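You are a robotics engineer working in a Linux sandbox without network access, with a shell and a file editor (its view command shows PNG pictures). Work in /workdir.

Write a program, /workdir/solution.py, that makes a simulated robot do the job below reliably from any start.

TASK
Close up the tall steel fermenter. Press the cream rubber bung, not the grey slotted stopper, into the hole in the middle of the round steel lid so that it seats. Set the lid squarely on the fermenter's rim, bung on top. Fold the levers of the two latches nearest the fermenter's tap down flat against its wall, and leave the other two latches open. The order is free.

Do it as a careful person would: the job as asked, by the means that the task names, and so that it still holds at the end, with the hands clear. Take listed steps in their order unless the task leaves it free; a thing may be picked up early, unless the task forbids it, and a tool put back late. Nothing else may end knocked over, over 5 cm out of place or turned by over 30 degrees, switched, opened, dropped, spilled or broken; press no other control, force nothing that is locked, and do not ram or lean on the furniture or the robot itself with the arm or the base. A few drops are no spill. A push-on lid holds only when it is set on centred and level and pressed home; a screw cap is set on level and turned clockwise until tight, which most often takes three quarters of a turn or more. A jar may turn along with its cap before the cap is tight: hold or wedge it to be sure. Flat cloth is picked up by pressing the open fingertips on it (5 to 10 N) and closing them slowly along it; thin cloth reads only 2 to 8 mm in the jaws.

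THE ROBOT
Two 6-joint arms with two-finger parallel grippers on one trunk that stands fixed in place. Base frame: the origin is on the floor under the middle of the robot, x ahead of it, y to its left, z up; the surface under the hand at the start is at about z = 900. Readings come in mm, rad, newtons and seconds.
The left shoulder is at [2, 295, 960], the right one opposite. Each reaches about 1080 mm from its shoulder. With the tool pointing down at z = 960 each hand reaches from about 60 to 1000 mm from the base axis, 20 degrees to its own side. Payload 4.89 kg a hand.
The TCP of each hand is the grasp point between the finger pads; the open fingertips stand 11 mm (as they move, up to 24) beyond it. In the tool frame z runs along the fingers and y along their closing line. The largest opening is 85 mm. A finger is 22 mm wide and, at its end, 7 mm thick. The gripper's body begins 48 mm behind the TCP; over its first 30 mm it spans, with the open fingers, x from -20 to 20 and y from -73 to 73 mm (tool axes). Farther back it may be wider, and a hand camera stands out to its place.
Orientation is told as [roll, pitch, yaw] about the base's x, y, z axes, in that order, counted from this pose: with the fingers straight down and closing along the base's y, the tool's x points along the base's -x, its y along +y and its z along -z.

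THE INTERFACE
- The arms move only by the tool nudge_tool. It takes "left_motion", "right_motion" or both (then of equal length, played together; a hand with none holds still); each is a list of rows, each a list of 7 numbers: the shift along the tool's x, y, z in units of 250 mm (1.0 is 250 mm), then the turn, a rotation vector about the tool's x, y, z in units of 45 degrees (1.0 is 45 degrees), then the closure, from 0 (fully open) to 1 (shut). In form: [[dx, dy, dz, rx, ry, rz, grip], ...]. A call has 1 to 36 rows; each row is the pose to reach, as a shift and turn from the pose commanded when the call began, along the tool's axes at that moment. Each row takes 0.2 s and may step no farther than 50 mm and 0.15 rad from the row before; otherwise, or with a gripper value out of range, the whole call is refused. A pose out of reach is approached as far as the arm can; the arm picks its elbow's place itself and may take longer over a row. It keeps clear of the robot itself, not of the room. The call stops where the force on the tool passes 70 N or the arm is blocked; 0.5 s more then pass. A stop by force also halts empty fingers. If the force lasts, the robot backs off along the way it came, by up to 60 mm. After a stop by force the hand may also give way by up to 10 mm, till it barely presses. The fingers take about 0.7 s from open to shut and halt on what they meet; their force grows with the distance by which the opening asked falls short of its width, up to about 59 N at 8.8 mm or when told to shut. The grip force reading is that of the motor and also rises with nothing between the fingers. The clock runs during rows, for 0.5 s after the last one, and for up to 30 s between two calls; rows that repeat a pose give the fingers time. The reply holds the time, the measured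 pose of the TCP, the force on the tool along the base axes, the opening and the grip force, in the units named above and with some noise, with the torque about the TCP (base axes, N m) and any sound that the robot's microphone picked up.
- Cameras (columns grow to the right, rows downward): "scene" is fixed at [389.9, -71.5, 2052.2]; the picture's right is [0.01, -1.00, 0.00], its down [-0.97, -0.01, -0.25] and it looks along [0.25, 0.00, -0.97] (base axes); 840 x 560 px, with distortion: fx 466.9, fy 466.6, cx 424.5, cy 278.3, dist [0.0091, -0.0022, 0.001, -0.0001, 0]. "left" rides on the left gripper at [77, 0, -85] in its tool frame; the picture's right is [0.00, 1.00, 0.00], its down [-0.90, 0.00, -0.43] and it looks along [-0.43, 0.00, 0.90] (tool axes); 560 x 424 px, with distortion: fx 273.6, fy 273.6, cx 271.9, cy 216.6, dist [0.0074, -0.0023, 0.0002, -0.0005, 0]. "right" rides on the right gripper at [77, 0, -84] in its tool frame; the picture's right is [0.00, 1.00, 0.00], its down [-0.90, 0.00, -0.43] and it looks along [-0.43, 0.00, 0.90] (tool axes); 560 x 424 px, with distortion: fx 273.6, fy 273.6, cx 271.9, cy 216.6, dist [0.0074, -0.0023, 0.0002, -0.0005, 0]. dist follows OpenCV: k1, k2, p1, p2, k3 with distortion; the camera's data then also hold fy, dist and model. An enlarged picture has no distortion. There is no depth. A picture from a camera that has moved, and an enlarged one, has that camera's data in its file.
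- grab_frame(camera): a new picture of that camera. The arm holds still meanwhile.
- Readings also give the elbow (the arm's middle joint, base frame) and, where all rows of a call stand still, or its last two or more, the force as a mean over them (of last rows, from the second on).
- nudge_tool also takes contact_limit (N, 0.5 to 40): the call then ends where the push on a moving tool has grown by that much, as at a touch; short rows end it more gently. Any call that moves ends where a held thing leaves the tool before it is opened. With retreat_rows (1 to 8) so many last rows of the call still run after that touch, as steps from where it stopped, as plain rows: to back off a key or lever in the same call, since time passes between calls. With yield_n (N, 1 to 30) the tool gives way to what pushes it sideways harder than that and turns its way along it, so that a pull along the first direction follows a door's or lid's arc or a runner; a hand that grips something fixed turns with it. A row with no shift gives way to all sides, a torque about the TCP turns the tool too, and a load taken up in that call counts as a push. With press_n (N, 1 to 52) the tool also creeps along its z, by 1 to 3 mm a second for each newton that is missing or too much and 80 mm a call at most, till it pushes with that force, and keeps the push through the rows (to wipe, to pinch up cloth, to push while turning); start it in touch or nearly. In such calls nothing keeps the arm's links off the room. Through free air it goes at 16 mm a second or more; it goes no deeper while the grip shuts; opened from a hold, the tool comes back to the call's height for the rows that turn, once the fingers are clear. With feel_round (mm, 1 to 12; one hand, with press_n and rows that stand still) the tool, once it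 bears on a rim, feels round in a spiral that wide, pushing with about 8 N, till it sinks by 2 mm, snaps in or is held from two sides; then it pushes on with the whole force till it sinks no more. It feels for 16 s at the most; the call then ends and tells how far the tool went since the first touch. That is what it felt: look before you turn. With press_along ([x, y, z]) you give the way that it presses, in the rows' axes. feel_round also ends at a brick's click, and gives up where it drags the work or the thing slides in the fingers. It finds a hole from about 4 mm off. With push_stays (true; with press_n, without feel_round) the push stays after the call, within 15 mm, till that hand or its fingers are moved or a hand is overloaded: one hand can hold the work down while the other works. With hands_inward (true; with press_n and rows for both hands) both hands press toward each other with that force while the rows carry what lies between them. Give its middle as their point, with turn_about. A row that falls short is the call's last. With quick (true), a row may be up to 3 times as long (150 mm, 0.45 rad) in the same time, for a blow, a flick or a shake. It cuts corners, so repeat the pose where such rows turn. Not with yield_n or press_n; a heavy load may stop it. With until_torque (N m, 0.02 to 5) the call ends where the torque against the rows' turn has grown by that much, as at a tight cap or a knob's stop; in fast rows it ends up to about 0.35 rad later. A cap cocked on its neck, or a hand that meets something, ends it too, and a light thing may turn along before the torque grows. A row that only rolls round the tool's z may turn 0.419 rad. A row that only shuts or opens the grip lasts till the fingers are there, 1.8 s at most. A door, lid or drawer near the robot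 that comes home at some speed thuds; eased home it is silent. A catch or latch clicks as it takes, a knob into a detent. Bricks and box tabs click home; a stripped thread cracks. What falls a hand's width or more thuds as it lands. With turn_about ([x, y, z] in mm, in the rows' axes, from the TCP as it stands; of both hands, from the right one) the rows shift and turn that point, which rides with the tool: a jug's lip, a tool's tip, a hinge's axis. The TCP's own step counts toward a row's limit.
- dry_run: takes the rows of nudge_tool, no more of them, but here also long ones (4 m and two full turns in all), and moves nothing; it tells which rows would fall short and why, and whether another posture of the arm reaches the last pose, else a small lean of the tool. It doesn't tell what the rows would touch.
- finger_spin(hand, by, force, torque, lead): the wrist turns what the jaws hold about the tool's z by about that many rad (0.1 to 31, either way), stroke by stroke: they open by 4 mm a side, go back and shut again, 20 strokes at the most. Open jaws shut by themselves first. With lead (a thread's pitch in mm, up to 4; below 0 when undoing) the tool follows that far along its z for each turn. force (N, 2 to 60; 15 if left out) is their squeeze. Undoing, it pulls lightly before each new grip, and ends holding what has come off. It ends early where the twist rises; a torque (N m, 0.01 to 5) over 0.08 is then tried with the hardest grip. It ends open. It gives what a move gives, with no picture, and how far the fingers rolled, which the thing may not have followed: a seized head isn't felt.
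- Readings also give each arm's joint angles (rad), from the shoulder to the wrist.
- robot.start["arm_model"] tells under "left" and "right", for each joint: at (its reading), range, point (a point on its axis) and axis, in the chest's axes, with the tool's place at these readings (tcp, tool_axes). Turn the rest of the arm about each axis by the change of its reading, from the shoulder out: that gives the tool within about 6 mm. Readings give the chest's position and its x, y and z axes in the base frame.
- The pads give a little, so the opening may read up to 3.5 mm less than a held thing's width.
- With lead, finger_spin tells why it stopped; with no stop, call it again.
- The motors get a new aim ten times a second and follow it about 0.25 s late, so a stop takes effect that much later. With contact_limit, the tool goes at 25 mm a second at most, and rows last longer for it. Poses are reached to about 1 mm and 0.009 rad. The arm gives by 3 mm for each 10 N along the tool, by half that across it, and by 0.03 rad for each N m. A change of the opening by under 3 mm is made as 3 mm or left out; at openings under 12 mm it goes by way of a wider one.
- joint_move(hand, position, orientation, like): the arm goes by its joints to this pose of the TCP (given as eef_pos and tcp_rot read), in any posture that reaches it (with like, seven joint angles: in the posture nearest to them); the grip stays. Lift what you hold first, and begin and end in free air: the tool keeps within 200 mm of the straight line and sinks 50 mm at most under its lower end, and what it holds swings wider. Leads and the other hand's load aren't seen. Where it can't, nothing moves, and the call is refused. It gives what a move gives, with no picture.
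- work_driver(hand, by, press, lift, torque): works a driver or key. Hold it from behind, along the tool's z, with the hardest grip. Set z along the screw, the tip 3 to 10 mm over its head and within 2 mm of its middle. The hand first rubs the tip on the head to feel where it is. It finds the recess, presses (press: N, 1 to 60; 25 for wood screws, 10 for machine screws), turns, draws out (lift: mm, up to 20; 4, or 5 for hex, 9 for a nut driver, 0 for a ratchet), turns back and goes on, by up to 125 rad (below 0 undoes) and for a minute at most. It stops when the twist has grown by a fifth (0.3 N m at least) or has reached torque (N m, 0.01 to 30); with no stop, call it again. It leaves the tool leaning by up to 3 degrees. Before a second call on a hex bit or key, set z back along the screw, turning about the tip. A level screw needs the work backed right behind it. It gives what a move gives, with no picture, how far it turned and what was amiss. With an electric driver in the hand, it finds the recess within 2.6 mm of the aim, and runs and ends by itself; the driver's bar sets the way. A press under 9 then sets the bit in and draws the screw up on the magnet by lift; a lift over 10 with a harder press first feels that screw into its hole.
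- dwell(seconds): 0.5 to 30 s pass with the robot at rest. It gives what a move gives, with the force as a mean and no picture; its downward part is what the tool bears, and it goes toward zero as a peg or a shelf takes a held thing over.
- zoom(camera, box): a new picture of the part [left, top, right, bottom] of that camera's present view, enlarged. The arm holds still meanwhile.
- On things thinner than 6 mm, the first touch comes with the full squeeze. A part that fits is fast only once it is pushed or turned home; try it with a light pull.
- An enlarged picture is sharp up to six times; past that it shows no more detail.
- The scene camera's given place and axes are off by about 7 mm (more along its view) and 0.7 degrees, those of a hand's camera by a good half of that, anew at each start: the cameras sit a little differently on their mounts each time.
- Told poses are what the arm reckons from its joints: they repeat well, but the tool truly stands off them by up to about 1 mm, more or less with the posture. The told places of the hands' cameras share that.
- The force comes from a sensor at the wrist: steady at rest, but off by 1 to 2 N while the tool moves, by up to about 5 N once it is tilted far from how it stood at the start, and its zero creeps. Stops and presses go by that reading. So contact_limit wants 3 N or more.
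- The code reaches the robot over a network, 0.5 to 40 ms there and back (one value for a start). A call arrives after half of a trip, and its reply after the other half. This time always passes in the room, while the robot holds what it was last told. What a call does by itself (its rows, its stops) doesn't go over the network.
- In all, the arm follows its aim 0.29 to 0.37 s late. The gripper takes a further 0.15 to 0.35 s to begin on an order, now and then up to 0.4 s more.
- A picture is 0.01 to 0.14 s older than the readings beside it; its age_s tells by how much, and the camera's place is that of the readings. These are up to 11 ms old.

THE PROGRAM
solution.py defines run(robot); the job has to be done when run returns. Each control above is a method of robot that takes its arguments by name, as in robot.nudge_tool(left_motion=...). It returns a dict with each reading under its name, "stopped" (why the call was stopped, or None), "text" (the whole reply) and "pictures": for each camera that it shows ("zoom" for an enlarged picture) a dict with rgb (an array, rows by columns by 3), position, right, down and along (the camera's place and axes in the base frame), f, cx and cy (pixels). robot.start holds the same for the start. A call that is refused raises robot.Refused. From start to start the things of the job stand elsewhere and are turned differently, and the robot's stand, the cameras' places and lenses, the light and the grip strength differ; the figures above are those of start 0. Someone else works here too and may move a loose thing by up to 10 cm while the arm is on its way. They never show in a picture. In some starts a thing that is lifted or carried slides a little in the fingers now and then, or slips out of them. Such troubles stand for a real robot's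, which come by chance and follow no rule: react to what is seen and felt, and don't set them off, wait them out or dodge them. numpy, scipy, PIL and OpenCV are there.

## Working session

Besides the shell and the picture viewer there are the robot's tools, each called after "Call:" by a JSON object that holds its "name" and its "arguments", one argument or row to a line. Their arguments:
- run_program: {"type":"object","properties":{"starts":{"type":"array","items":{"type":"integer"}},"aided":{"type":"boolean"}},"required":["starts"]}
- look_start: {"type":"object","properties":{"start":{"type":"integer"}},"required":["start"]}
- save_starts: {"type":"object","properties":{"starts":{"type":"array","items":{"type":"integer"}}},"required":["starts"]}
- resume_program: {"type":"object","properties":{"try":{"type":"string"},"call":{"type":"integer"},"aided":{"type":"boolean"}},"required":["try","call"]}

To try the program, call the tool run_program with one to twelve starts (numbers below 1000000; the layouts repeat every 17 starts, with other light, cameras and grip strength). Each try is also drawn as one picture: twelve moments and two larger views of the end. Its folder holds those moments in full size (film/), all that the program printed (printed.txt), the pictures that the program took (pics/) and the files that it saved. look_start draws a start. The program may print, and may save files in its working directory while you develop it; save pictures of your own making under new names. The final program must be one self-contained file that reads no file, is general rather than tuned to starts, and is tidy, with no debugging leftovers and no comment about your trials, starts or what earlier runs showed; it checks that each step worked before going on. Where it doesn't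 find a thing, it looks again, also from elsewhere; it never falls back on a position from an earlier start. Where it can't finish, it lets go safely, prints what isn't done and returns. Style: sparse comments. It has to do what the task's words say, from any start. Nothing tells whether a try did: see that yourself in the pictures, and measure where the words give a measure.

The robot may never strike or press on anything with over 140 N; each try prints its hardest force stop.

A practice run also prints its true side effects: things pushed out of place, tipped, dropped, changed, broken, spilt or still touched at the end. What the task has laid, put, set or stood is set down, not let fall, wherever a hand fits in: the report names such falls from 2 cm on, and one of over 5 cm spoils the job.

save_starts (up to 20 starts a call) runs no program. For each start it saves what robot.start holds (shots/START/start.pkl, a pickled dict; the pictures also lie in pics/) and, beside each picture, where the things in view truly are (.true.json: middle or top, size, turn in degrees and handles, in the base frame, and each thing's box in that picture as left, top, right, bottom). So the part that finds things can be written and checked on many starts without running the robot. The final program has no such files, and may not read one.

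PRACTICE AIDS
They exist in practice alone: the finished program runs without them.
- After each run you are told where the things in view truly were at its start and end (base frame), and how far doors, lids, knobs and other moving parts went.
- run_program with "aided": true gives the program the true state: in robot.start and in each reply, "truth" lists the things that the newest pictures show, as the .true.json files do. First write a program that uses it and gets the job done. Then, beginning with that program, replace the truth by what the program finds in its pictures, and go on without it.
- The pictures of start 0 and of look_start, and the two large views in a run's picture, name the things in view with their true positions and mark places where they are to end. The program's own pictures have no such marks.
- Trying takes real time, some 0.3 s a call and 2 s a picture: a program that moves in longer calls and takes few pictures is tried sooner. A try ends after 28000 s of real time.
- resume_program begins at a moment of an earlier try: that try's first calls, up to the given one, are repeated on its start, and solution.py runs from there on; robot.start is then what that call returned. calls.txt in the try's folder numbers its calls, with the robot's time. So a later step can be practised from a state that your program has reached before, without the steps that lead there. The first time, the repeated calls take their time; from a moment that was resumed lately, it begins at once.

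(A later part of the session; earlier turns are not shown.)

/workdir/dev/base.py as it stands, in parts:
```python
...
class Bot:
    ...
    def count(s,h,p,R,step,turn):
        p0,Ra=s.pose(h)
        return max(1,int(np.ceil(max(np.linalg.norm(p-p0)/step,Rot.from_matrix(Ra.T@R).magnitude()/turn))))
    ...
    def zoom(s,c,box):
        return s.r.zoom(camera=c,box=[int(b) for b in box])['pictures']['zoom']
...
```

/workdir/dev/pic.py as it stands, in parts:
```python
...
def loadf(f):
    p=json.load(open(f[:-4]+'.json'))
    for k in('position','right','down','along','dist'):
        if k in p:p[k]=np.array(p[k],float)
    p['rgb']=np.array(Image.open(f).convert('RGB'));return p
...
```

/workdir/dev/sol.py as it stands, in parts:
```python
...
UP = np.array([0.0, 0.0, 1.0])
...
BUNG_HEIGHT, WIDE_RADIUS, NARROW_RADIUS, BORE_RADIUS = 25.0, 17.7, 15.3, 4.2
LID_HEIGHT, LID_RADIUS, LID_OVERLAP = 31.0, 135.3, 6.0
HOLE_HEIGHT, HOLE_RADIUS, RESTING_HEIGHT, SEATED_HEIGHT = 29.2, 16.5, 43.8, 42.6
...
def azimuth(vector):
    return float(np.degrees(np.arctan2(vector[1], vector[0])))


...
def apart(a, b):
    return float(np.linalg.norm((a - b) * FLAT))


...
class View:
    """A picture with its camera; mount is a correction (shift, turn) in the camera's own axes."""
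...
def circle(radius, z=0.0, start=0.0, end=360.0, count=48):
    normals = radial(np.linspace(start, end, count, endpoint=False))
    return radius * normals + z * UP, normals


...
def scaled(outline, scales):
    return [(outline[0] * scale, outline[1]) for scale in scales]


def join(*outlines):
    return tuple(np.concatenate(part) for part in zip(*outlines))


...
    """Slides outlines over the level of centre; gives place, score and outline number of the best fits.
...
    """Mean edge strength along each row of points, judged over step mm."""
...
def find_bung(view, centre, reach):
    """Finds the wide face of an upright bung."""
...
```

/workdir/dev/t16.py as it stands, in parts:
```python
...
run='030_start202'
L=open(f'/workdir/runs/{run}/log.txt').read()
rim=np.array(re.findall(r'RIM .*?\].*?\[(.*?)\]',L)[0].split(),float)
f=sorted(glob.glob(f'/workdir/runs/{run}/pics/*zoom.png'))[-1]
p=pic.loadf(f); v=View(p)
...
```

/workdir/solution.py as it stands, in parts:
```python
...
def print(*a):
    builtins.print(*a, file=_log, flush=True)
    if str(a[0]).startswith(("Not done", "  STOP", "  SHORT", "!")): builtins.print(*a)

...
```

View /workdir/v/a.png

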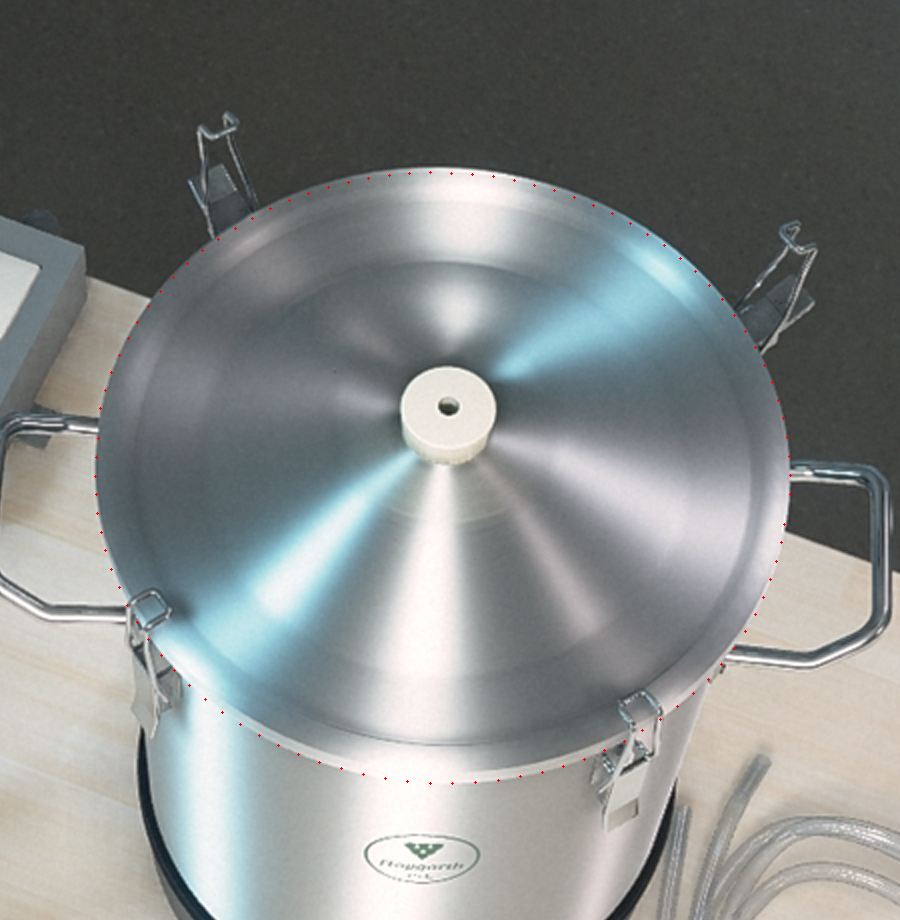

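```bash
cd /workdir/dev; cat > t17.py <<'E'
import numpy as np, pic, sol, glob, cv2, re, sys
from sol import *
sol.note=lambda *a:None
out=[]
for d in sorted(glob.glob('/workdir/runs/0*')):
    try: L=open(d+'/log.txt').read()
    except: continue
    m=re.findall(r'RIM \[.*?\] [\d.]+ [\d.]+ \[(.*?)\]',L)
    if not m or 'LEVER 1' not in L: continue
    rim=np.array(m[-1].split(),float)
    v=View(pic.loadf(sorted(glob.glob(d+'/pics/*zoom.png'))[-1]))
    top=rim+(SEATED_HEIGHT-LID_OVERLAP)*UP
    b=find_bung(v,top,9.9)
    if not b: continue
    off=b[0]-top; c=rim-6*UP+off
    aw=azimuth(c-v.origin); slope=apart(c,v.origin)/(v.origin-c)[2]
    def prof(a0,a1,zs,rs):
        return np.array([edge_score(v,(c+circle(r,z,aw+a0,aw+a1,60)[0])[None],circle(r,z,aw+a0,aw+a1,60)[1][None],.6)[0] for z,r in zip(*np.broadcast_arrays(zs,rs))])
    zs=np.arange(-6,16,.25); rs=np.arange(131,140,.1)
    far=prof(-35,35,zs,135.3); near=prof(160,200,zs,135.3)
    pk=[i for i in range(1,len(zs)-1) if near[i]>=max(near[i-1],near[i+1]) and near[i]>.45]
    side=(prof(80,100,4,rs),prof(260,280,4,rs))
    tl=[eval(p) for p in re.findall(r'TRUE [\d.]+ fermenter lid (\[.*?\])',L)][-1]; tr=eval(re.findall(r'fermenter rim (\[.*?\])',L)[0])
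    out.append((slope,f'{d[-12:]} slope {slope:.2f} far z {zs[far.argmax()]} ({far.max():.2f}) near {[(float(zs[i]),round(float(near[i]),2)) for i in pk]} side {rs[side[0].argmax()]:.1f} {rs[side[1].argmax()]:.1f} bungerr {(off-np.subtract(tl,tr))[:2]}'))
for s,l in sorted(out): print(l)
E
python3 t17.py
```

```text
030_start334 slope 0.36 far z 8.25 (0.92) near [] side 134.5 136.1 bungerr [-0.8  1. ]
030_start316 slope 0.37 far z 8.0 (0.91) near [(2.25, 0.52), (12.0, 0.57)] side 135.5 135.7 bungerr [0.3 0.5]
019_start110 slope 0.38 far z 9.75 (0.94) near [(2.0, 0.45), (12.25, 0.59)] side 135.5 136.2 bungerr [0.1 0.9]
020_start111 slope 0.55 far z 9.0 (0.90) near [(2.5, 0.51), (12.25, 0.48)] side 134.8 136.0 bungerr [-0.8  0.2]
019_start113 slope 0.56 far z 7.75 (0.93) near [(0.5, 0.5), (10.5, 0.46)] side 136.3 136.0 bungerr [0.6 0.6]
024_start205 slope 0.57 far z 9.0 (0.89) near [(2.5, 0.56), (11.75, 0.49)] side 136.3 134.9 bungerr [-0.9 -1.3]
030_start325 slope 0.58 far z 9.5 (0.92) near [(0.75, 0.5), (10.5, 0.5)] side 136.5 136.0 bungerr [-0.4 -0.9]
030_start324 slope 0.59 far z 8.0 (0.94) near [(3.0, 0.46)] side 136.0 134.8 bungerr [-0.4 -0.9]
020_start115 slope 0.63 far z 9.75 (0.95) near [(1.75, 0.5), (11.0, 0.49)] side 135.5 136.0 bungerr [-1.3 -0.2]
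030_start202 slope 0.67 far z 11.5 (0.94) near [(1.25, 0.48)] side 135.9 135.2 bungerr [-0.8 -0.2]
020_start116 slope 0.77 far z 8.5 (0.91) near [(1.25, 0.51)] side 136.1 135.8 bungerr [ 0.1 -0.4]
019_start114 slope 0.77 far z 10.0 (0.94) near [(1.25, 0.57)] side 135.8 135.4 bungerr [-0.8 -0.3]
030_start329 slope 0.78 far z 9.75 (0.86) near [(0.0, 0.54)] side 135.9 136.8 bungerr [-0.3 -0. ]
020_start112 slope 0.79 far z 9.75 (0.96) near [(1.5, 0.5)] side 135.4 135.8 bungerr [-0.7  0. ]
```

```bash
cd /workdir/dev; ls ../runs/030_start202/pics | tail -3; cat > t18.py <<'E'
import numpy as np, pic, sol, glob, cv2, re, sys, json
from sol import *
sol.note=lambda *a:None
cases=[]
for d in sorted(glob.glob('/workdir/runs/0*')):
    try: L=open(d+'/log.txt').read()
    except: continue
    m=re.findall(r'RIM \[.*?\] [\d.]+ [\d.]+ \[(.*?)\]',L)
    if len(m)!=1 or 'LEVER 1' not in L or L.count('lid down')!=1: continue
    rim=np.array(m[-1].split(),float); tr=np.array(eval(re.findall(r'fermenter rim (\[.*?\])',L)[0]))
    calls=[l.split() for l in open(d+'/calls.txt') if l.split()[-1]=='zoom']
    zs=sorted(glob.glob(d+'/pics/*zoom.png')); assert len(zs)==len(calls)
    t0=float(re.findall(r'lid over t=([\d.]+)',L)[0]); t1=float(re.findall(r'lid down.*? t=([\d.]+)',L)[0])
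    T=[(float(t),eval(p)) for t,p in re.findall(r'TRUE ([\d.]+) fermenter lid (\[.*?\])',L)]
    for c,f in list(zip(calls,zs)):
        t=float(c[1])
        if t0-.3<t<t1+.4 or f==zs[-1]:
            p=np.array([p for tt,p in T if tt<t+.3][-1]); cases.append((d[-8:],t,View(pic.loadf(f)),rim+p-tr-16*UP))
def test(name,outl,scales):
    E=[]
    for n,t,v,c in cases:
        pl,sc,k=match(v,c,scaled(outl(azimuth(c-v.origin)),scales),12,.5)[0]; E.append([*(pl-c)[:2],sc])
    E=np.array(E); r=np.hypot(*E[:,:2].T)
    print(name,len(E),'mean',E.mean(0).round(2).tolist(),'sd',E.std(0).round(2).tolist(),'min score',E[:,2].min().round(2),'worst',[(cases[i][0],round(float(r[i]),1)) for i in np.argsort(-r)[:4]],flush=True)
S=np.arange(.99,1.011,.005)
test('now',lid_outline,S)
for far,near in((8.8,1),(9.5,1.5)):
  for R in (135.3,135.7):
    test((far,near,R),lambda a:join(circle(R,far,a-90,a+90,150),circle(R,near,a+90,a+270,150)),S)
    test((far,near,R,'fixed'),lambda a:join(circle(R,far,a-90,a+90,150),circle(R,near,a+90,a+270,150)),[.997,1,1.003])
E
python3 t18.py
```

```text
174_scene.png
175_zoom.json
175_zoom.png
now 28 mean [0.78, -0.15, 0.72] sd [0.83, 0.75, 0.05] min score 0.61 worst [('start202', 3.5), ('start202', 3.3), ('start202', 2.9), ('start316', 1.7)]
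(8.8, 1, 135.3) 28 mean [0.22, -0.25, 0.72] sd [0.79, 0.74, 0.05] min score 0.61 worst [('start202', 3.2), ('start202', 2.6), ('start202', 2.2), ('start205', 1.4)]
(8.8, 1, 135.3, 'fixed') 28 mean [-0.03, -0.29, 0.71] sd [0.61, 0.66, 0.05] min score 0.6 worst [('start202', 2.6), ('start202', 2.3), ('start205', 1.3), ('start324', 1.3)]
(8.8, 1, 135.7) 28 mean [0.2, -0.23, 0.72] sd [0.79, 0.69, 0.05] min score 0.6 worst [('start202', 2.9), ('start202', 2.6), ('start202', 2.2), ('start316', 1.3)]
(8.8, 1, 135.7, 'fixed') 28 mean [-0.18, -0.33, 0.7] sd [0.61, 0.65, 0.06] min score 0.59 worst [('start202', 2.6), ('start324', 2.4), ('start205', 1.4), ('start324', 1.3)]
(9.5, 1.5, 135.3) 28 mean [-0.23, -0.33, 0.72] sd [0.77, 0.71, 0.05] min score 0.6 worst [('start202', 2.9), ('start202', 2.3), ('start202', 1.8), ('start205', 1.6)]
(9.5, 1.5, 135.3, 'fixed') 28 mean [-0.39, -0.35, 0.71] sd [0.61, 0.7, 0.05] min score 0.61 worst [('start202', 3.0), ('start202', 1.8), ('start324', 1.8), ('start205', 1.6)]
(9.5, 1.5, 135.7) 28 mean [-0.15, -0.31, 0.72] sd [0.78, 0.68, 0.05] min score 0.61 worst [('start202', 2.6), ('start202', 2.2), ('start202', 1.8), ('start205', 1.6)]
(9.5, 1.5, 135.7, 'fixed') 28 mean [-0.61, -0.38, 0.69] sd [0.64, 0.68, 0.06] min score 0.58 worst [('start202', 3.0), ('start324', 2.9), ('start205', 1.7), ('start324', 1.7)]
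```

```bash
cd /workdir/dev; cat > t19.py <<'E'
import numpy as np, pic, sol, glob, cv2, re, sys, json
from sol import *
sol.note=lambda *a:None
for d in sorted(glob.glob('/workdir/runs/0[123][069]_*')):
    try: L=open(d+'/log.txt').read()
    except: continue
    if 'bung carried' not in L or 'MOUNT' not in L: continue
    a=[np.array(x.split(),float) for x in re.findall(r'\[([^\]]*)\]',[l for l in L.splitlines() if 'MOUNT' in l][0])];m=np.r_[a[0],np.radians(a[1])]
    calls=[l.split() for l in open(d+'/calls.txt') if l.split()[-1]=='zoom']
    zs=sorted(glob.glob(d+'/pics/*zoom.png'))
    T=[(float(t),eval(p),int(k)) for t,p,k in re.findall(r'TRUE ([\d.]+) drilled bung (\[.*?\]) (\d+)',L)]
    out=[]
    for t,pos in re.findall(r'bung carried t=([\d.]+) \w+ \[(.*?)\]',L):
        t=float(t); pos=np.array(pos.split(),float)
        fs=[f for c,f in zip(calls,zs) if abs(float(c[1])-t)<.25]
        if not fs: continue
        v=View(pic.loadf(fs[-1]),m); b=find_bung(v,pos-12*UP,9.9)
        if not b: continue
        S=np.arange(.9,1.1,.0025)
        pl,sc,k=match(v,b[0],scaled(circle(WIDE_RADIUS,count=96),S),2,.15,floor=.02)[0]
        tr,tilt=[(p,k) for tt,p,k in T if tt<t+.3][-1]
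        cor=v.origin+(pl-v.origin)/S[k]
        out.append(f'{S[k]:.3f}({sc:.2f}) dz {cor[2]-pos[2]+12:.1f} true {tr[2]+12.5-pos[2]+12:.1f} t{tilt}')
    print(d[-12:],' | '.join(out),flush=True)
E
python3 t19.py
```

```text
s/010_start1 
s/010_start4 
/016_start10 
/016_start22 
/016_start27 
s/016_start5 
019_start110 
019_start111 
019_start112 
019_start113 
019_start114 
020_start111 
020_start112 
020_start115 
020_start116 
030_start202 
030_start316 
030_start324 
030_start325 
030_start329 
030_start334 
```

```bash
cd /workdir/dev; sed -i 's/if not fs: continue/if not fs: out.append("nofs"); continue/; s/if not b: continue/if not b: out.append("nob "+fs[-1][-12:]+str(len(fs))); continue/' t19.py; python3 t19.py | tail -4; awk '$2>41 && $2<46' ../runs/030_start329/calls.txt;  grep -n -B6 -m1 'bung carried' ../runs/030_start329/log.txt | cut -c1-150
```

```text
030_start324 nofs
030_start325 nofs
030_start329 nofs | nofs | nofs | nofs | nofs | nob 149_zoom.png1
030_start334 nofs
36 41.9 s nudge_tool
37 41.9 s grab_frame
38 42.2 s zoom
39 42.2 s grab_frame
40 42.4 s zoom
41 44.3 s nudge_tool
42 45.6 s nudge_tool
43 45.6 s grab_frame
44 45.8 s zoom
32-     hole 130 (([ 418.9 -149.8  929.3] 0.876 0)) (0.293)
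33-      TRUE 41.9 drilled bung [464.0, -149.0, 954.0] 3 [940.0, 968.0]
34-     hole 4 (([ 419.1 -149.6  929.3] 0.931 8)) ()
35-     bung 15 ((0.813 [ 465.9 -149.4  963.7])) (0.239)
36-     bung 4 ((0.79 [ 466.5 -148.7  963.7])) (0.128)
37-  held [-2.6  1.  12. ]
38:  bung carried t=41.9 left [ 463.9 -149.7  975.7] [0.  0.  0.2] F [ 0.7  0.1 -0.2] T [-1.  9.  0.] w 34.4 g 9.2
```

```bash
cd /workdir/dev; sed -i 's/if abs(float(c\[1\])-t)<.25\]/if 0<=float(c[1])-t<1.2]/; s/b=find_bung(v,pos-12\*UP,9.9)/b=find_bung(v,pos-12*UP,15)/; s/if tt<t+.3/if tt<t+1/' t19.py; python3 t19.py
```

```text
s/010_start1 1.022(0.59) dz 2.3 true 1.7 t0
s/010_start4 0.980(0.64) dz -2.0 true 0.0 t0
/016_start10 0.940(0.82) dz -5.9 true -0.3 t0
/016_start22 0.945(0.75) dz -5.7 true -1.5 t0
/016_start27 0.945(0.76) dz -5.4 true -1.0 t1
s/016_start5 0.945(0.78) dz -5.8 true -1.1 t1
019_start110 nofs | 0.945(0.76) dz -5.7 true -0.2 t0
019_start111 nofs | 0.947(0.74) dz -5.4 true -0.7 t0
019_start112 nofs
019_start113 nofs | 0.940(0.74) dz -6.1 true -1.4 t0
019_start114 nofs | 0.947(0.72) dz -5.6 true -0.5 t1
020_start111 nofs | 0.947(0.75) dz -5.4 true -0.2 t0
020_start112 nofs | 0.957(0.83) dz -4.3 true 0.4 t0
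020_start115 nofs | 0.940(0.76) dz -6.3 true 0.4 t0
020_start116 nofs | 0.935(0.75) dz -6.7 true -0.7 t0
030_start202 0.930(0.64) dz -7.0 true -0.5 t1
030_start316 0.955(0.79) dz -4.3 true 0.4 t0
030_start324 0.945(0.75) dz -5.1 true 0.8 t1
030_start325 0.945(0.81) dz -5.5 true -0.7 t0
030_start329 0.997(0.75) dz -0.2 true 2.8 t3 | 1.005(0.76) dz 0.5 true 2.4 t3 | 1.002(0.77) dz 0.2 true 3.0 t4 | 1.057(0.72) dz 5.0 true 7.0 t4 | 1.055(0.74) dz 4.8 true 7.2 t4 | 0.940(0.75) dz -5.9 true -0.8 t1
030_start334 0.937(0.77) dz -6.2 true -0.6 t1
```

```bash
cd /workdir/dev; ls; cat build.sh; wc sol.py; sed -n 1,420p sol.py
```

```text
T.json
base.py
build.sh
e1.py
e2.py
e3.py
e4.py
e5.py
e6.py
e7.py
e8.py
expo.py
kin.py
margins.py
mont.py
pic.py
sol.py
sol_020.py
sol_v1.py
sol_v2.py
t1.py
t10.py
t11.py
t12.py
t13.py
t14.py
t15.py
t16.py
t17.py
t18.py
t19.py
t2.py
t202.py
t205.py
t3.py
t4.py
t5.py
t6.py
t7.py
t8.py
t9.py
vis.py
#!/bin/bash
# build.sh d [mischief] [stop] : debugging build (prints go to log.txt);  build.sh f : final build
cd /workdir/dev
if [ "$1" = d ]; then
  { sed "s/^MISCHIEF = 0/MISCHIEF = ${2:-0}/" sol.py; cat <<'PY'


import builtins
_log = open("log.txt", "w")
def print(*a):
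    builtins.print(*a, file=_log, flush=True)
    if str(a[0]).startswith(("Not done", "  STOP", "  SHORT", "!")): builtins.print(*a)
PY
  [ -n "$3" ] && echo "Job.set_lid = Job.close_latches = Job.check = lambda self: None"
  } > ../solution.py
else grep -v '#D$' sol.py > ../solution.py; fi
python3 -m py_compile ../solution.py && rm -rf ../__pycache__
 1115  6042 51502 sol.py
"""Closes the fermenter: seats the bung in the lid, sets the lid on the rim, folds the two latches by the tap."""
import re
from functools import cached_property, lru_cache

import cv2
import numpy as np
from scipy.optimize import least_squares, minimize
from scipy.spatial.transform import Rotation as Rot
np.set_printoptions(precision=1, suppress=True, linewidth=200)  #D
MISCHIEF = 0  #D
def fmt(x):  #D
    if isinstance(x, (list, tuple)): return "(" + " ".join(map(fmt, x)) + ")"  #D
    return f"{x:.3g}" if isinstance(x, (float, np.floating)) else str(x)  #D
def note(*a): print("    ", *map(fmt, a))  #D

UP = np.array([0.0, 0.0, 1.0])
FLAT = np.array([1.0, 1.0, 0.0])

# Sizes of the things, in mm.
BENCH = np.array([650.0, 0.0, 900.0])
BUNG_HEIGHT, WIDE_RADIUS, NARROW_RADIUS, BORE_RADIUS = 25.0, 17.7, 15.3, 4.2
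LID_HEIGHT, LID_RADIUS, LID_OVERLAP = 31.0, 135.3, 6.0
HOLE_HEIGHT, HOLE_RADIUS, RESTING_HEIGHT, SEATED_HEIGHT = 29.2, 16.5, 43.8, 42.6
RIM_HEIGHT, PIVOT_RADIUS, PIVOT_DEPTH = 317.0, 136.5, 34.0

# Openings of the jaws, and places in the tool frame.
READY, LIGHT_GRIP = 60.0, 31.0
BUNG_IN_HAND = np.array([0.0, 0.0, 12.0])
SHUT_TIP = np.array([0.0, 0.0, 24.0])
SHUT_CORNER = np.array([12.0, 0.0, 24.0])
UPPER_CORNER = np.array([-11.0, 0.0, 24.0])
LOWER_CORNER = np.array([6.0, 0.0, 18.0])
LID_TILT, LATCH_TILT = 50.0, 45.0
LIFT_DISTANCE, LID_CLEARANCE = 360.0, 42.0

# Views that fix a hand camera's mount: turn, tilt and the mark's place in the tool frame.
MOUNT_VIEWS = [(0, 0, (0, 0, 280)), (-55, 0, (0, 0, 140)), (-20, 0, (30, 95, 140)),
               (20, 0, (30, -95, 140)), (55, 0, (0, 0, 140)), (0, 40, (90, 0, 140))]


class Trouble(Exception):
    """The job cannot go on."""


class Mishap(Exception):
    """A try at placing the lid has to be begun again."""


def radial(degrees):
    angle = np.radians(degrees)
    return np.stack([np.cos(angle), np.sin(angle), np.zeros_like(angle)], -1)


def azimuth(vector):
    return float(np.degrees(np.arctan2(vector[1], vector[0])))


def angle_between(a, b):
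    return np.abs((a - b + 180) % 360 - 180)


def apart(a, b):
    return float(np.linalg.norm((a - b) * FLAT))


def unit(vector):
    return vector / (np.linalg.norm(vector, axis=-1, keepdims=True) + 1e-9)


def directions(count):
    """Unit vectors spread evenly over the sphere."""
    z = np.linspace(1, -1, count)[:, None]
    return radial(137.508 * np.arange(count)) * np.sqrt(1 - z ** 2) + z * UP


def at_height(point, z):
    return point * FLAT + z * UP


def tool(heading=0.0, tilt=0.0):
    """Tool axes with the fingers leaning by tilt from straight down toward heading."""
    return Rot.from_euler("yz", [-tilt, heading], degrees=True).as_matrix() @ np.diag([-1.0, 1.0, -1.0])


class View:
    """A picture with its camera; mount is a correction (shift, turn) in the camera's own axes."""

    def __init__(self, pic, mount=None):
        mount = np.zeros(6) if mount is None else mount
        axes = np.array([pic["right"], pic["down"], pic["along"]], float).T
        self.pic, self.blurred = pic, {}
        self.size = np.array(pic["rgb"].shape[1::-1])
        self.origin = np.asarray(pic["position"], float) + axes @ mount[:3]
        self.axes = axes @ Rot.from_rotvec(mount[3:]).as_matrix()
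        self.focal = np.array([pic["f"], pic.get("fy") or pic["f"]])
        self.middle = np.array([pic["cx"], pic["cy"]])
        self.dist = np.zeros(5) if pic.get("dist") is None else np.asarray(pic["dist"], float)

    def project(self, points):
        c = (np.asarray(points, float) - self.origin) @ self.axes
        depth = np.maximum(c[..., 2], 1e-3)
        x, y = np.clip(c[..., 0] / depth, -2, 2), np.clip(c[..., 1] / depth, -2, 2)
        k1, k2, p1, p2, k3 = self.dist
        r2 = x * x + y * y
        gain = 1 + r2 * (k1 + r2 * (k2 + r2 * k3))
        bent = np.stack([x * gain + 2 * p1 * x * y + p2 * (r2 + 2 * x * x),
                         y * gain + 2 * p2 * x * y + p1 * (r2 + 2 * y * y)], -1)
        return bent * self.focal + self.middle

    def light(self, blur=0.7):
        """The picture's log brightness, blurred by about so many pixels."""
        blur = max(round(blur, 1), 0.7)
        if blur not in self.blurred:
            self.blurred[blur] = cv2.GaussianBlur(np.log(np.float32(self.pic["rgb"]).mean(-1) + 25), (0, 0), blur)
        return self.blurred[blur]

    @cached_property
    def glare(self):
        """1 where the picture is white all around, so that no edge can show."""
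        return cv2.erode(np.float32(self.light(1.0) > np.log(250 + 25)), np.ones((3, 3)))

    def sample(self, image, points):
        uv = np.float32(self.project(points))
        return cv2.remap(image, uv[..., 0], uv[..., 1], cv2.INTER_LINEAR, borderMode=cv2.BORDER_REPLICATE)

    def holds(self, points):
        uv = self.project(points)
        return np.all((uv > 2) & (uv < self.size - 3), -1)

    def pixel_size(self, point):
        return max(float((point - self.origin) @ self.axes[:, 2]), 50.0) / self.focal[0]

    def on_level(self, points, z):
        rays = points - self.origin
        return self.origin + rays * (z - self.origin[2]) / rays[..., 2:]

    def box(self, point, times):
        half = self.size / (2 * times)
        middle = np.clip(self.project(point), half, self.size - half)
        return [int(v) for v in (*(middle - half), *(middle + half))]


# An outline is a pair of arrays: points of a thing's edges and their level normals.

def circle(radius, z=0.0, start=0.0, end=360.0, count=48):
    normals = radial(np.linspace(start, end, count, endpoint=False))
    return radius * normals + z * UP, normals


def curve(points):
    return points, unit(np.cross(UP, np.gradient(points, axis=0)))


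def stroke(a, b, count=12):
    return curve(np.linspace(a, b, count))


def scaled(outline, scales):
    return [(outline[0] * scale, outline[1]) for scale in scales]


def join(*outlines):
    return tuple(np.concatenate(part) for part in zip(*outlines))


def both_sides(outline):
    return join(outline, tuple(part * [1, -1, 1] for part in outline))


# Fittings as seen from the rim's centre when they point along x.
LEVER_TIP = join(both_sides(stroke((166, 8.3, -24.7), (178, 8.3, -21.5), 6)),
                 stroke((179.3, -6, -21), (179.3, 6, -21), 8))
OPEN_LEVER = join(LEVER_TIP, both_sides(stroke((146, 8.3, -30), (164, 8.3, -25.2), 8)))
TAP_HANDLE = join(stroke((141, -28, -197), (141, -82, -197)), stroke((154, -28, -197), (154, -82, -197)))
TAP_BODY = both_sides(join(stroke((135, 10.5, -212), (165, 10.5, -212)), stroke((170, 6.5, -215), (192, 6.5, -222))))


def rim_outline(away):
    return join(circle(129.5, -1, away - 110, away + 110, 150), circle(125.7, -1, away + 70, away + 290, 150))


def lid_outline(away):
    """The lid's edge, counted from its foot."""
    return join(circle(LID_RADIUS, 7.8, away - 90, away + 90, 150), circle(LID_RADIUS, 0, away + 90, away + 270, 150))


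def bung_outline(view, centre, axis):
    """The edges that a camera sees of a bung whose narrow end points along axis."""
    eye = view.origin - centre
    u = unit(eye - (eye @ axis) * axis)
    v = np.cross(axis, u)
    taper = (WIDE_RADIUS - NARROW_RADIUS) / BUNG_HEIGHT
    side = np.arccos(np.clip((HOLE_RADIUS - taper * (eye @ axis)) / max(eye @ u, 1e-6), -1, 1))

    def arc(end, radius, span, count):
        angles = np.linspace(-span, span, count)[:, None]
        return end * BUNG_HEIGHT / 2 * axis + radius * (np.cos(angles) * u + np.sin(angles) * v)

    edges, tips = [], []
    for end, radius in ((-1, WIDE_RADIUS), (1, NARROW_RADIUS)):
        if end * (eye @ axis) > BUNG_HEIGHT / 2:
            edges += [arc(end, radius, 3.05, 36), arc(end, BORE_RADIUS, 2.9, 12)]
        elif side > 0.3:
            edges.append(arc(end, radius, 0.95 * side, 18))
        tips.append(arc(end, radius, side, 2))
    if abs(unit(eye) @ axis) < 0.95:
        edges += [np.linspace(a, b, 10)[1:-1] for a, b in zip(*tips)]
    return join(*(curve(view.on_level(centre + edge, centre[2]) - centre) for edge in edges))


def edge_strength(along, across, floor):
    """-1 to 1: how clearly the brightness changes along an edge's normal rather than across it."""
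    return along / np.sqrt(along ** 2 + 2 * across ** 2 + floor ** 2)


def match(view, centre, outlines, reach, grid, dark=False, floor=0.06, count=12, in_glare=0.0):
    """Slides outlines over the level of centre; gives place, score and outline number of the best fits.
    in_glare is the score of those parts of an outline that are lost in glare."""
    flats = [(view.on_level(centre + points, centre[2]) - centre)[:, :2] for points, _ in outlines]
    span = int(np.ceil(reach / grid))
    size = 2 * span + 1
    half = span + int(max(np.abs(flat).max() for flat in flats) / grid) + 4
    steps = np.arange(-half, half + 1) * grid
    plane = centre + np.stack(np.broadcast_arrays(steps[:, None], steps[None, :], 0.0), -1)
    pixel = view.pixel_size(centre)
    seen = view.holds(plane) * max(pixel, grid) / grid
    gx, gy = (np.float32(g * seen) for g in np.gradient(view.sample(view.light(0.8 * grid / pixel), plane)))
    credit = in_glare * view.sample(view.glare, plane) * view.holds(plane)

    @lru_cache(maxsize=None)
    def strengths(direction):
        nx, ny, _ = radial(direction).tolist()
        strength = edge_strength(gx * nx + gy * ny, gx * ny - gy * nx, floor)
        return strength if dark else np.maximum(np.abs(strength), credit)

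    best, which = np.full((size, size), -1.0, np.float32), np.zeros((size, size), int)
    for number, (flat, (_, normals)) in enumerate(zip(flats, outlines)):
        bins = np.rint(np.degrees(np.arctan2(normals[:, 1], normals[:, 0])) / 7.5) * 7.5 % (360 if dark else 180)
        corners = np.rint(flat / grid).astype(int) + half - span
        score = sum(strengths(b)[i:i + size, j:j + size] for (i, j), b in zip(corners, bins)) / len(flat)
        which[score > best] = number
        best = np.maximum(best, score)
    padded = np.pad(best, 1, mode="edge")
    peaks = np.argwhere(best >= cv2.dilate(best, np.ones((9, 9))))
    fits = []
    for i, j in peaks[np.argsort(-best[tuple(peaks.T)])[:count]]:
        di, dj = (0.5 * (high - low) / max(2 * mid - low - high, 1e-6)
                  for low, mid, high in (padded[i:i + 3, j + 1], padded[i + 1, j:j + 3]))
        fits.append((centre + grid * np.array([i - span + di, j - span + dj, 0]), float(best[i, j]), which[i, j]))
    return fits


def edge_score(view, points, normals, step, floor=0.06, in_glare=0.0):
    """Mean edge strength along each row of points, judged over step mm."""
    light = view.light(0.7 * step / view.pixel_size(points[0, 0]))
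    along, across = ((view.sample(light, points + step * way) - view.sample(light, points - step * way)) / 2
                     for way in (normals, np.cross(UP, normals)))
    credit = in_glare * view.sample(view.glare, points)
    return np.maximum(np.abs(edge_strength(along, across, floor)), credit).mean(-1)


def turned(points, azimuths):
    return points @ Rot.from_euler("z", -np.reshape(azimuths, (-1, 1)), degrees=True).as_matrix()


def match_around(view, centre, outline, azimuths):
    """Scores an outline at each of these turns about the upright through centre."""
    points, normals = (turned(part, azimuths) for part in outline)
    return edge_score(view, centre + points, normals, view.pixel_size(centre))


def grid_for(view, centre, reach):
    return max(0.6 * view.pixel_size(centre), reach / 500, 0.25)


# Each finder gives places on the level of centre, likeliest first.

def find_hole(view, centre, reach):
    fine = reach < 10
    outlines = scaled(circle(HOLE_RADIUS, count=64 if fine else 24),
                      np.arange(0.92, 1.09, 0.01) if fine else (0.97, 1.02))
    fits = match(view, centre, outlines, reach, grid_for(view, centre, reach) * (1 if fine else 1.4), True, 0.15)
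    note("hole", reach, fits[:1], [s for p, s, k in fits[1:2]])  #D
    return [place for place, score, _ in fits if score > 0.7]


def find_bung(view, centre, reach):
    """Finds the wide face of an upright bung."""
    fine = reach < 10
    grid = grid_for(view, centre, reach)
    bores = scaled(circle(BORE_RADIUS, count=48 if fine else 12), np.arange(0.9, 1.16, 0.05) if fine else (1.0,))
    tops = scaled(circle(WIDE_RADIUS), np.arange(0.94, 1.07, 0.01 if fine else 0.03))
    fits = []
    for bore, bore_score, _ in match(view, centre, bores, reach, grid, True, 0.15 if grid > 1 else 0.03):
        top, top_score, _ = match(view, bore, tops, 1.2, min(grid, 0.6), floor=0.02, in_glare=0.65)[0]
        fits.append((bore_score * top_score, (bore + top) / 2))
    fits.sort(key=lambda fit: -fit[0])
    note("bung", reach, fits[:1], [f[0] for f in fits[1:2]])  #D
    return [place for score, place in fits if score > 0.5]


def match_tumbled(view, centre, reach):
    """Places on the level of centre where a pale bung may lie, any way up, each with its score and axis."""
    axes = directions(300)
    outlines = [bung_outline(view, centre, axis) for axis in axes]
    fits = match(view, centre, outlines, reach, max(reach / 250, 0.7), floor=0.02, count=400, in_glare=0.45)
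    light, face = view.light(), circle(9, count=12)[0][None]
    dim = np.median(light) - 0.3
    return [(place, score, axes[number]) for place, score, number in fits
            if score > 0.55 and np.median(view.sample(light, place + face)) > dim]


def change(before, after, place):
    """How much the brightness of a bung-sized spot differs between two views from the same camera."""
    spot = place + np.stack([circle(radius, count=16)[0] for radius in (6, 12, 18)])
    old, new = (view.sample(view.light(3 / view.pixel_size(place)), spot) for view in (before, after))
    return float(np.abs(new - old).mean())


def fit_bung(views, centre):
    """Middle, axis and score of the bung near centre that best explains all the views."""
    def cost(x, step):
        outlines = [bung_outline(view, x[:3], unit(x[3:])) for view in views]
        return -np.mean([edge_score(view, x[:3] + points[None], normals[None], step, 0.02, 0.5)
                         for view, (points, normals) in zip(views, outlines)])

    def refine(x, step):
        simplex = np.vstack([x, x + 1.5 * step * np.eye(6)])
        return minimize(cost, x, (step,), "Nelder-Mead", options=dict(initial_simplex=simplex, maxfev=200)).x

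    guesses = [min((np.r_[view.on_level(place, centre[2] + rise), 20 * axis] for rise in range(-14, 22, 2)),
                   key=lambda x: cost(x, 1.5))
               for view in views for place, _, axis in match_tumbled(view, centre, 30)[:3]]
    if not guesses:
        return centre, -UP, 0.0
    guesses.sort(key=lambda x: cost(x, 1.5))
    guesses = guesses[:2] + [np.r_[guesses[0][:3], 20 * UP]]
    fits = [refine(refine(np.r_[x[:3], sign * x[3:]], 1.2), 0.5) for x in guesses for sign in (1, -1)]
    best = refine(min(fits, key=lambda x: cost(x, 0.5)), 0.5)
    note("fit", [(x[:3], 100 * unit(x[3:]), -cost(x, 0.5)) for x in fits])  #D
    return best[:3], unit(best[3:]), -cost(best, 0.5)


def is_cream(view, place):
    """Tells the bung's plain pale face from a grey or slotted one."""
    light = view.light()
    face = view.sample(light, place + np.stack([circle(radius)[0] for radius in (8, 10, 12)])).mean(0)
    bench = view.sample(light, place + circle(40)[0][None])
    slot = np.max((np.roll(face, 5) + np.roll(face, -5)) / 2 - face)
    note("cream", np.median(face) - np.median(bench), slot)  #D
    return np.median(face) > np.median(bench) - 0.12 and slot < 0.25


def find_free_bung(view, centre, reach):
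    return [place for place in find_bung(view, centre, reach) if is_cream(view, place)]


def find_rim(view, centre, reach):
    fits = match(view, centre, scaled(circle(128, count=72), (0.98, 1.0, 1.02)), reach, 3)
    note("rim", fits[:1], [s for p, s, k in fits[1:2]])  #D
    return [place for place, score, _ in fits if score > 0.66]


def find_latches(view, rim):
    """The azimuths of the four open latches, those nearest the tap first; None if they aren't clear to see."""
    turns = np.arange(0, 360, 0.25)
    levers = match_around(view, rim, OPEN_LEVER, turns).reshape(4, -1).mean(0)
    handle = turned(np.concatenate([stroke((x, -32, -197), (x, -80, -197))[0] for x in (144, 151)]), turns)
    taps = np.zeros(len(turns))
    for centre in rim + np.outer((-8, -4, 0, 4, 8), UP):
        darkness = np.median(view.light()) - np.median(view.sample(view.light(), centre + handle), 1)
        edges = match_around(view, centre, TAP_HANDLE, turns) * match_around(view, centre, TAP_BODY, turns)
        taps = np.maximum(taps, edges * np.clip(2 * darkness, 0, 1))
    print("  FITTINGS levers", levers.max().round(2), turns[levers.argmax()], "tap", turns[taps.argmax()], taps.max().round(2), taps[angle_between(turns, turns[taps.argmax()]) > 25].max().round(2))  #D
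    if levers.max() < 0.35 or taps.max() < 0.2:
        return None
    return sorted(turns[levers.argmax()] + 90 * np.arange(4), key=lambda a: angle_between(a, turns[taps.argmax()]))


class Link:
    """The robot, with its latest readings and all it has heard."""

    def __init__(self, robot):
        self.robot, self.reply, self.sounds = robot, robot.start, []

    def call(self, name, **arguments):
        self.reply = getattr(self.robot, name)(**arguments)
        for line in self.reply["text"].splitlines():
            if line.startswith("heard"):
                self.sounds += re.findall("click|snap|pop", line)
        if self.reply["stopped"] and "as much as was asked" not in self.reply["stopped"]: print("  STOP", self.reply["time"], self.reply["stopped"])  #D
        for line in self.reply["text"].splitlines():  #D
            if line.startswith("heard"): print("  ", self.reply["time"], line)  #D
        return self.reply["stopped"]

    def last_heard(self, *sounds):
        return next((sound for sound in reversed(self.sounds) if sound in sounds), None)

    def picture(self, camera, mount=None):
        reply = self.robot.grab_frame(camera=camera)  #D
        self.truth(reply)  #D
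        return View(reply["pictures"][camera], mount)  #D
        return View(self.robot.grab_frame(camera=camera)["pictures"][camera], mount)

    def enlarged(self, camera, box, mount=None):
        reply = self.robot.zoom(camera=camera, box=box)  #D
        self.truth(reply)  #D
        return View(reply["pictures"]["zoom"], mount)  #D
        return View(self.robot.zoom(camera=camera, box=box)["pictures"]["zoom"], mount)

    def truth(self, reply):  #D
        seen = self.__dict__.setdefault("seen", {})  #D
        for t in reply.get("truth", []):  #D
            if t["name"] in ("drilled bung", "fermenter lid", "fermenter rim"):  #D
                state = (t.get("centre", t.get("top")), t.get("tilt"), t.get("foot_top_z"))  #D
                if seen.get(t["name"]) != state: print("      TRUE", self.reply["time"], t["name"], *state)  #D
                seen[t["name"]] = state  #D
  #D

class Arm:
```

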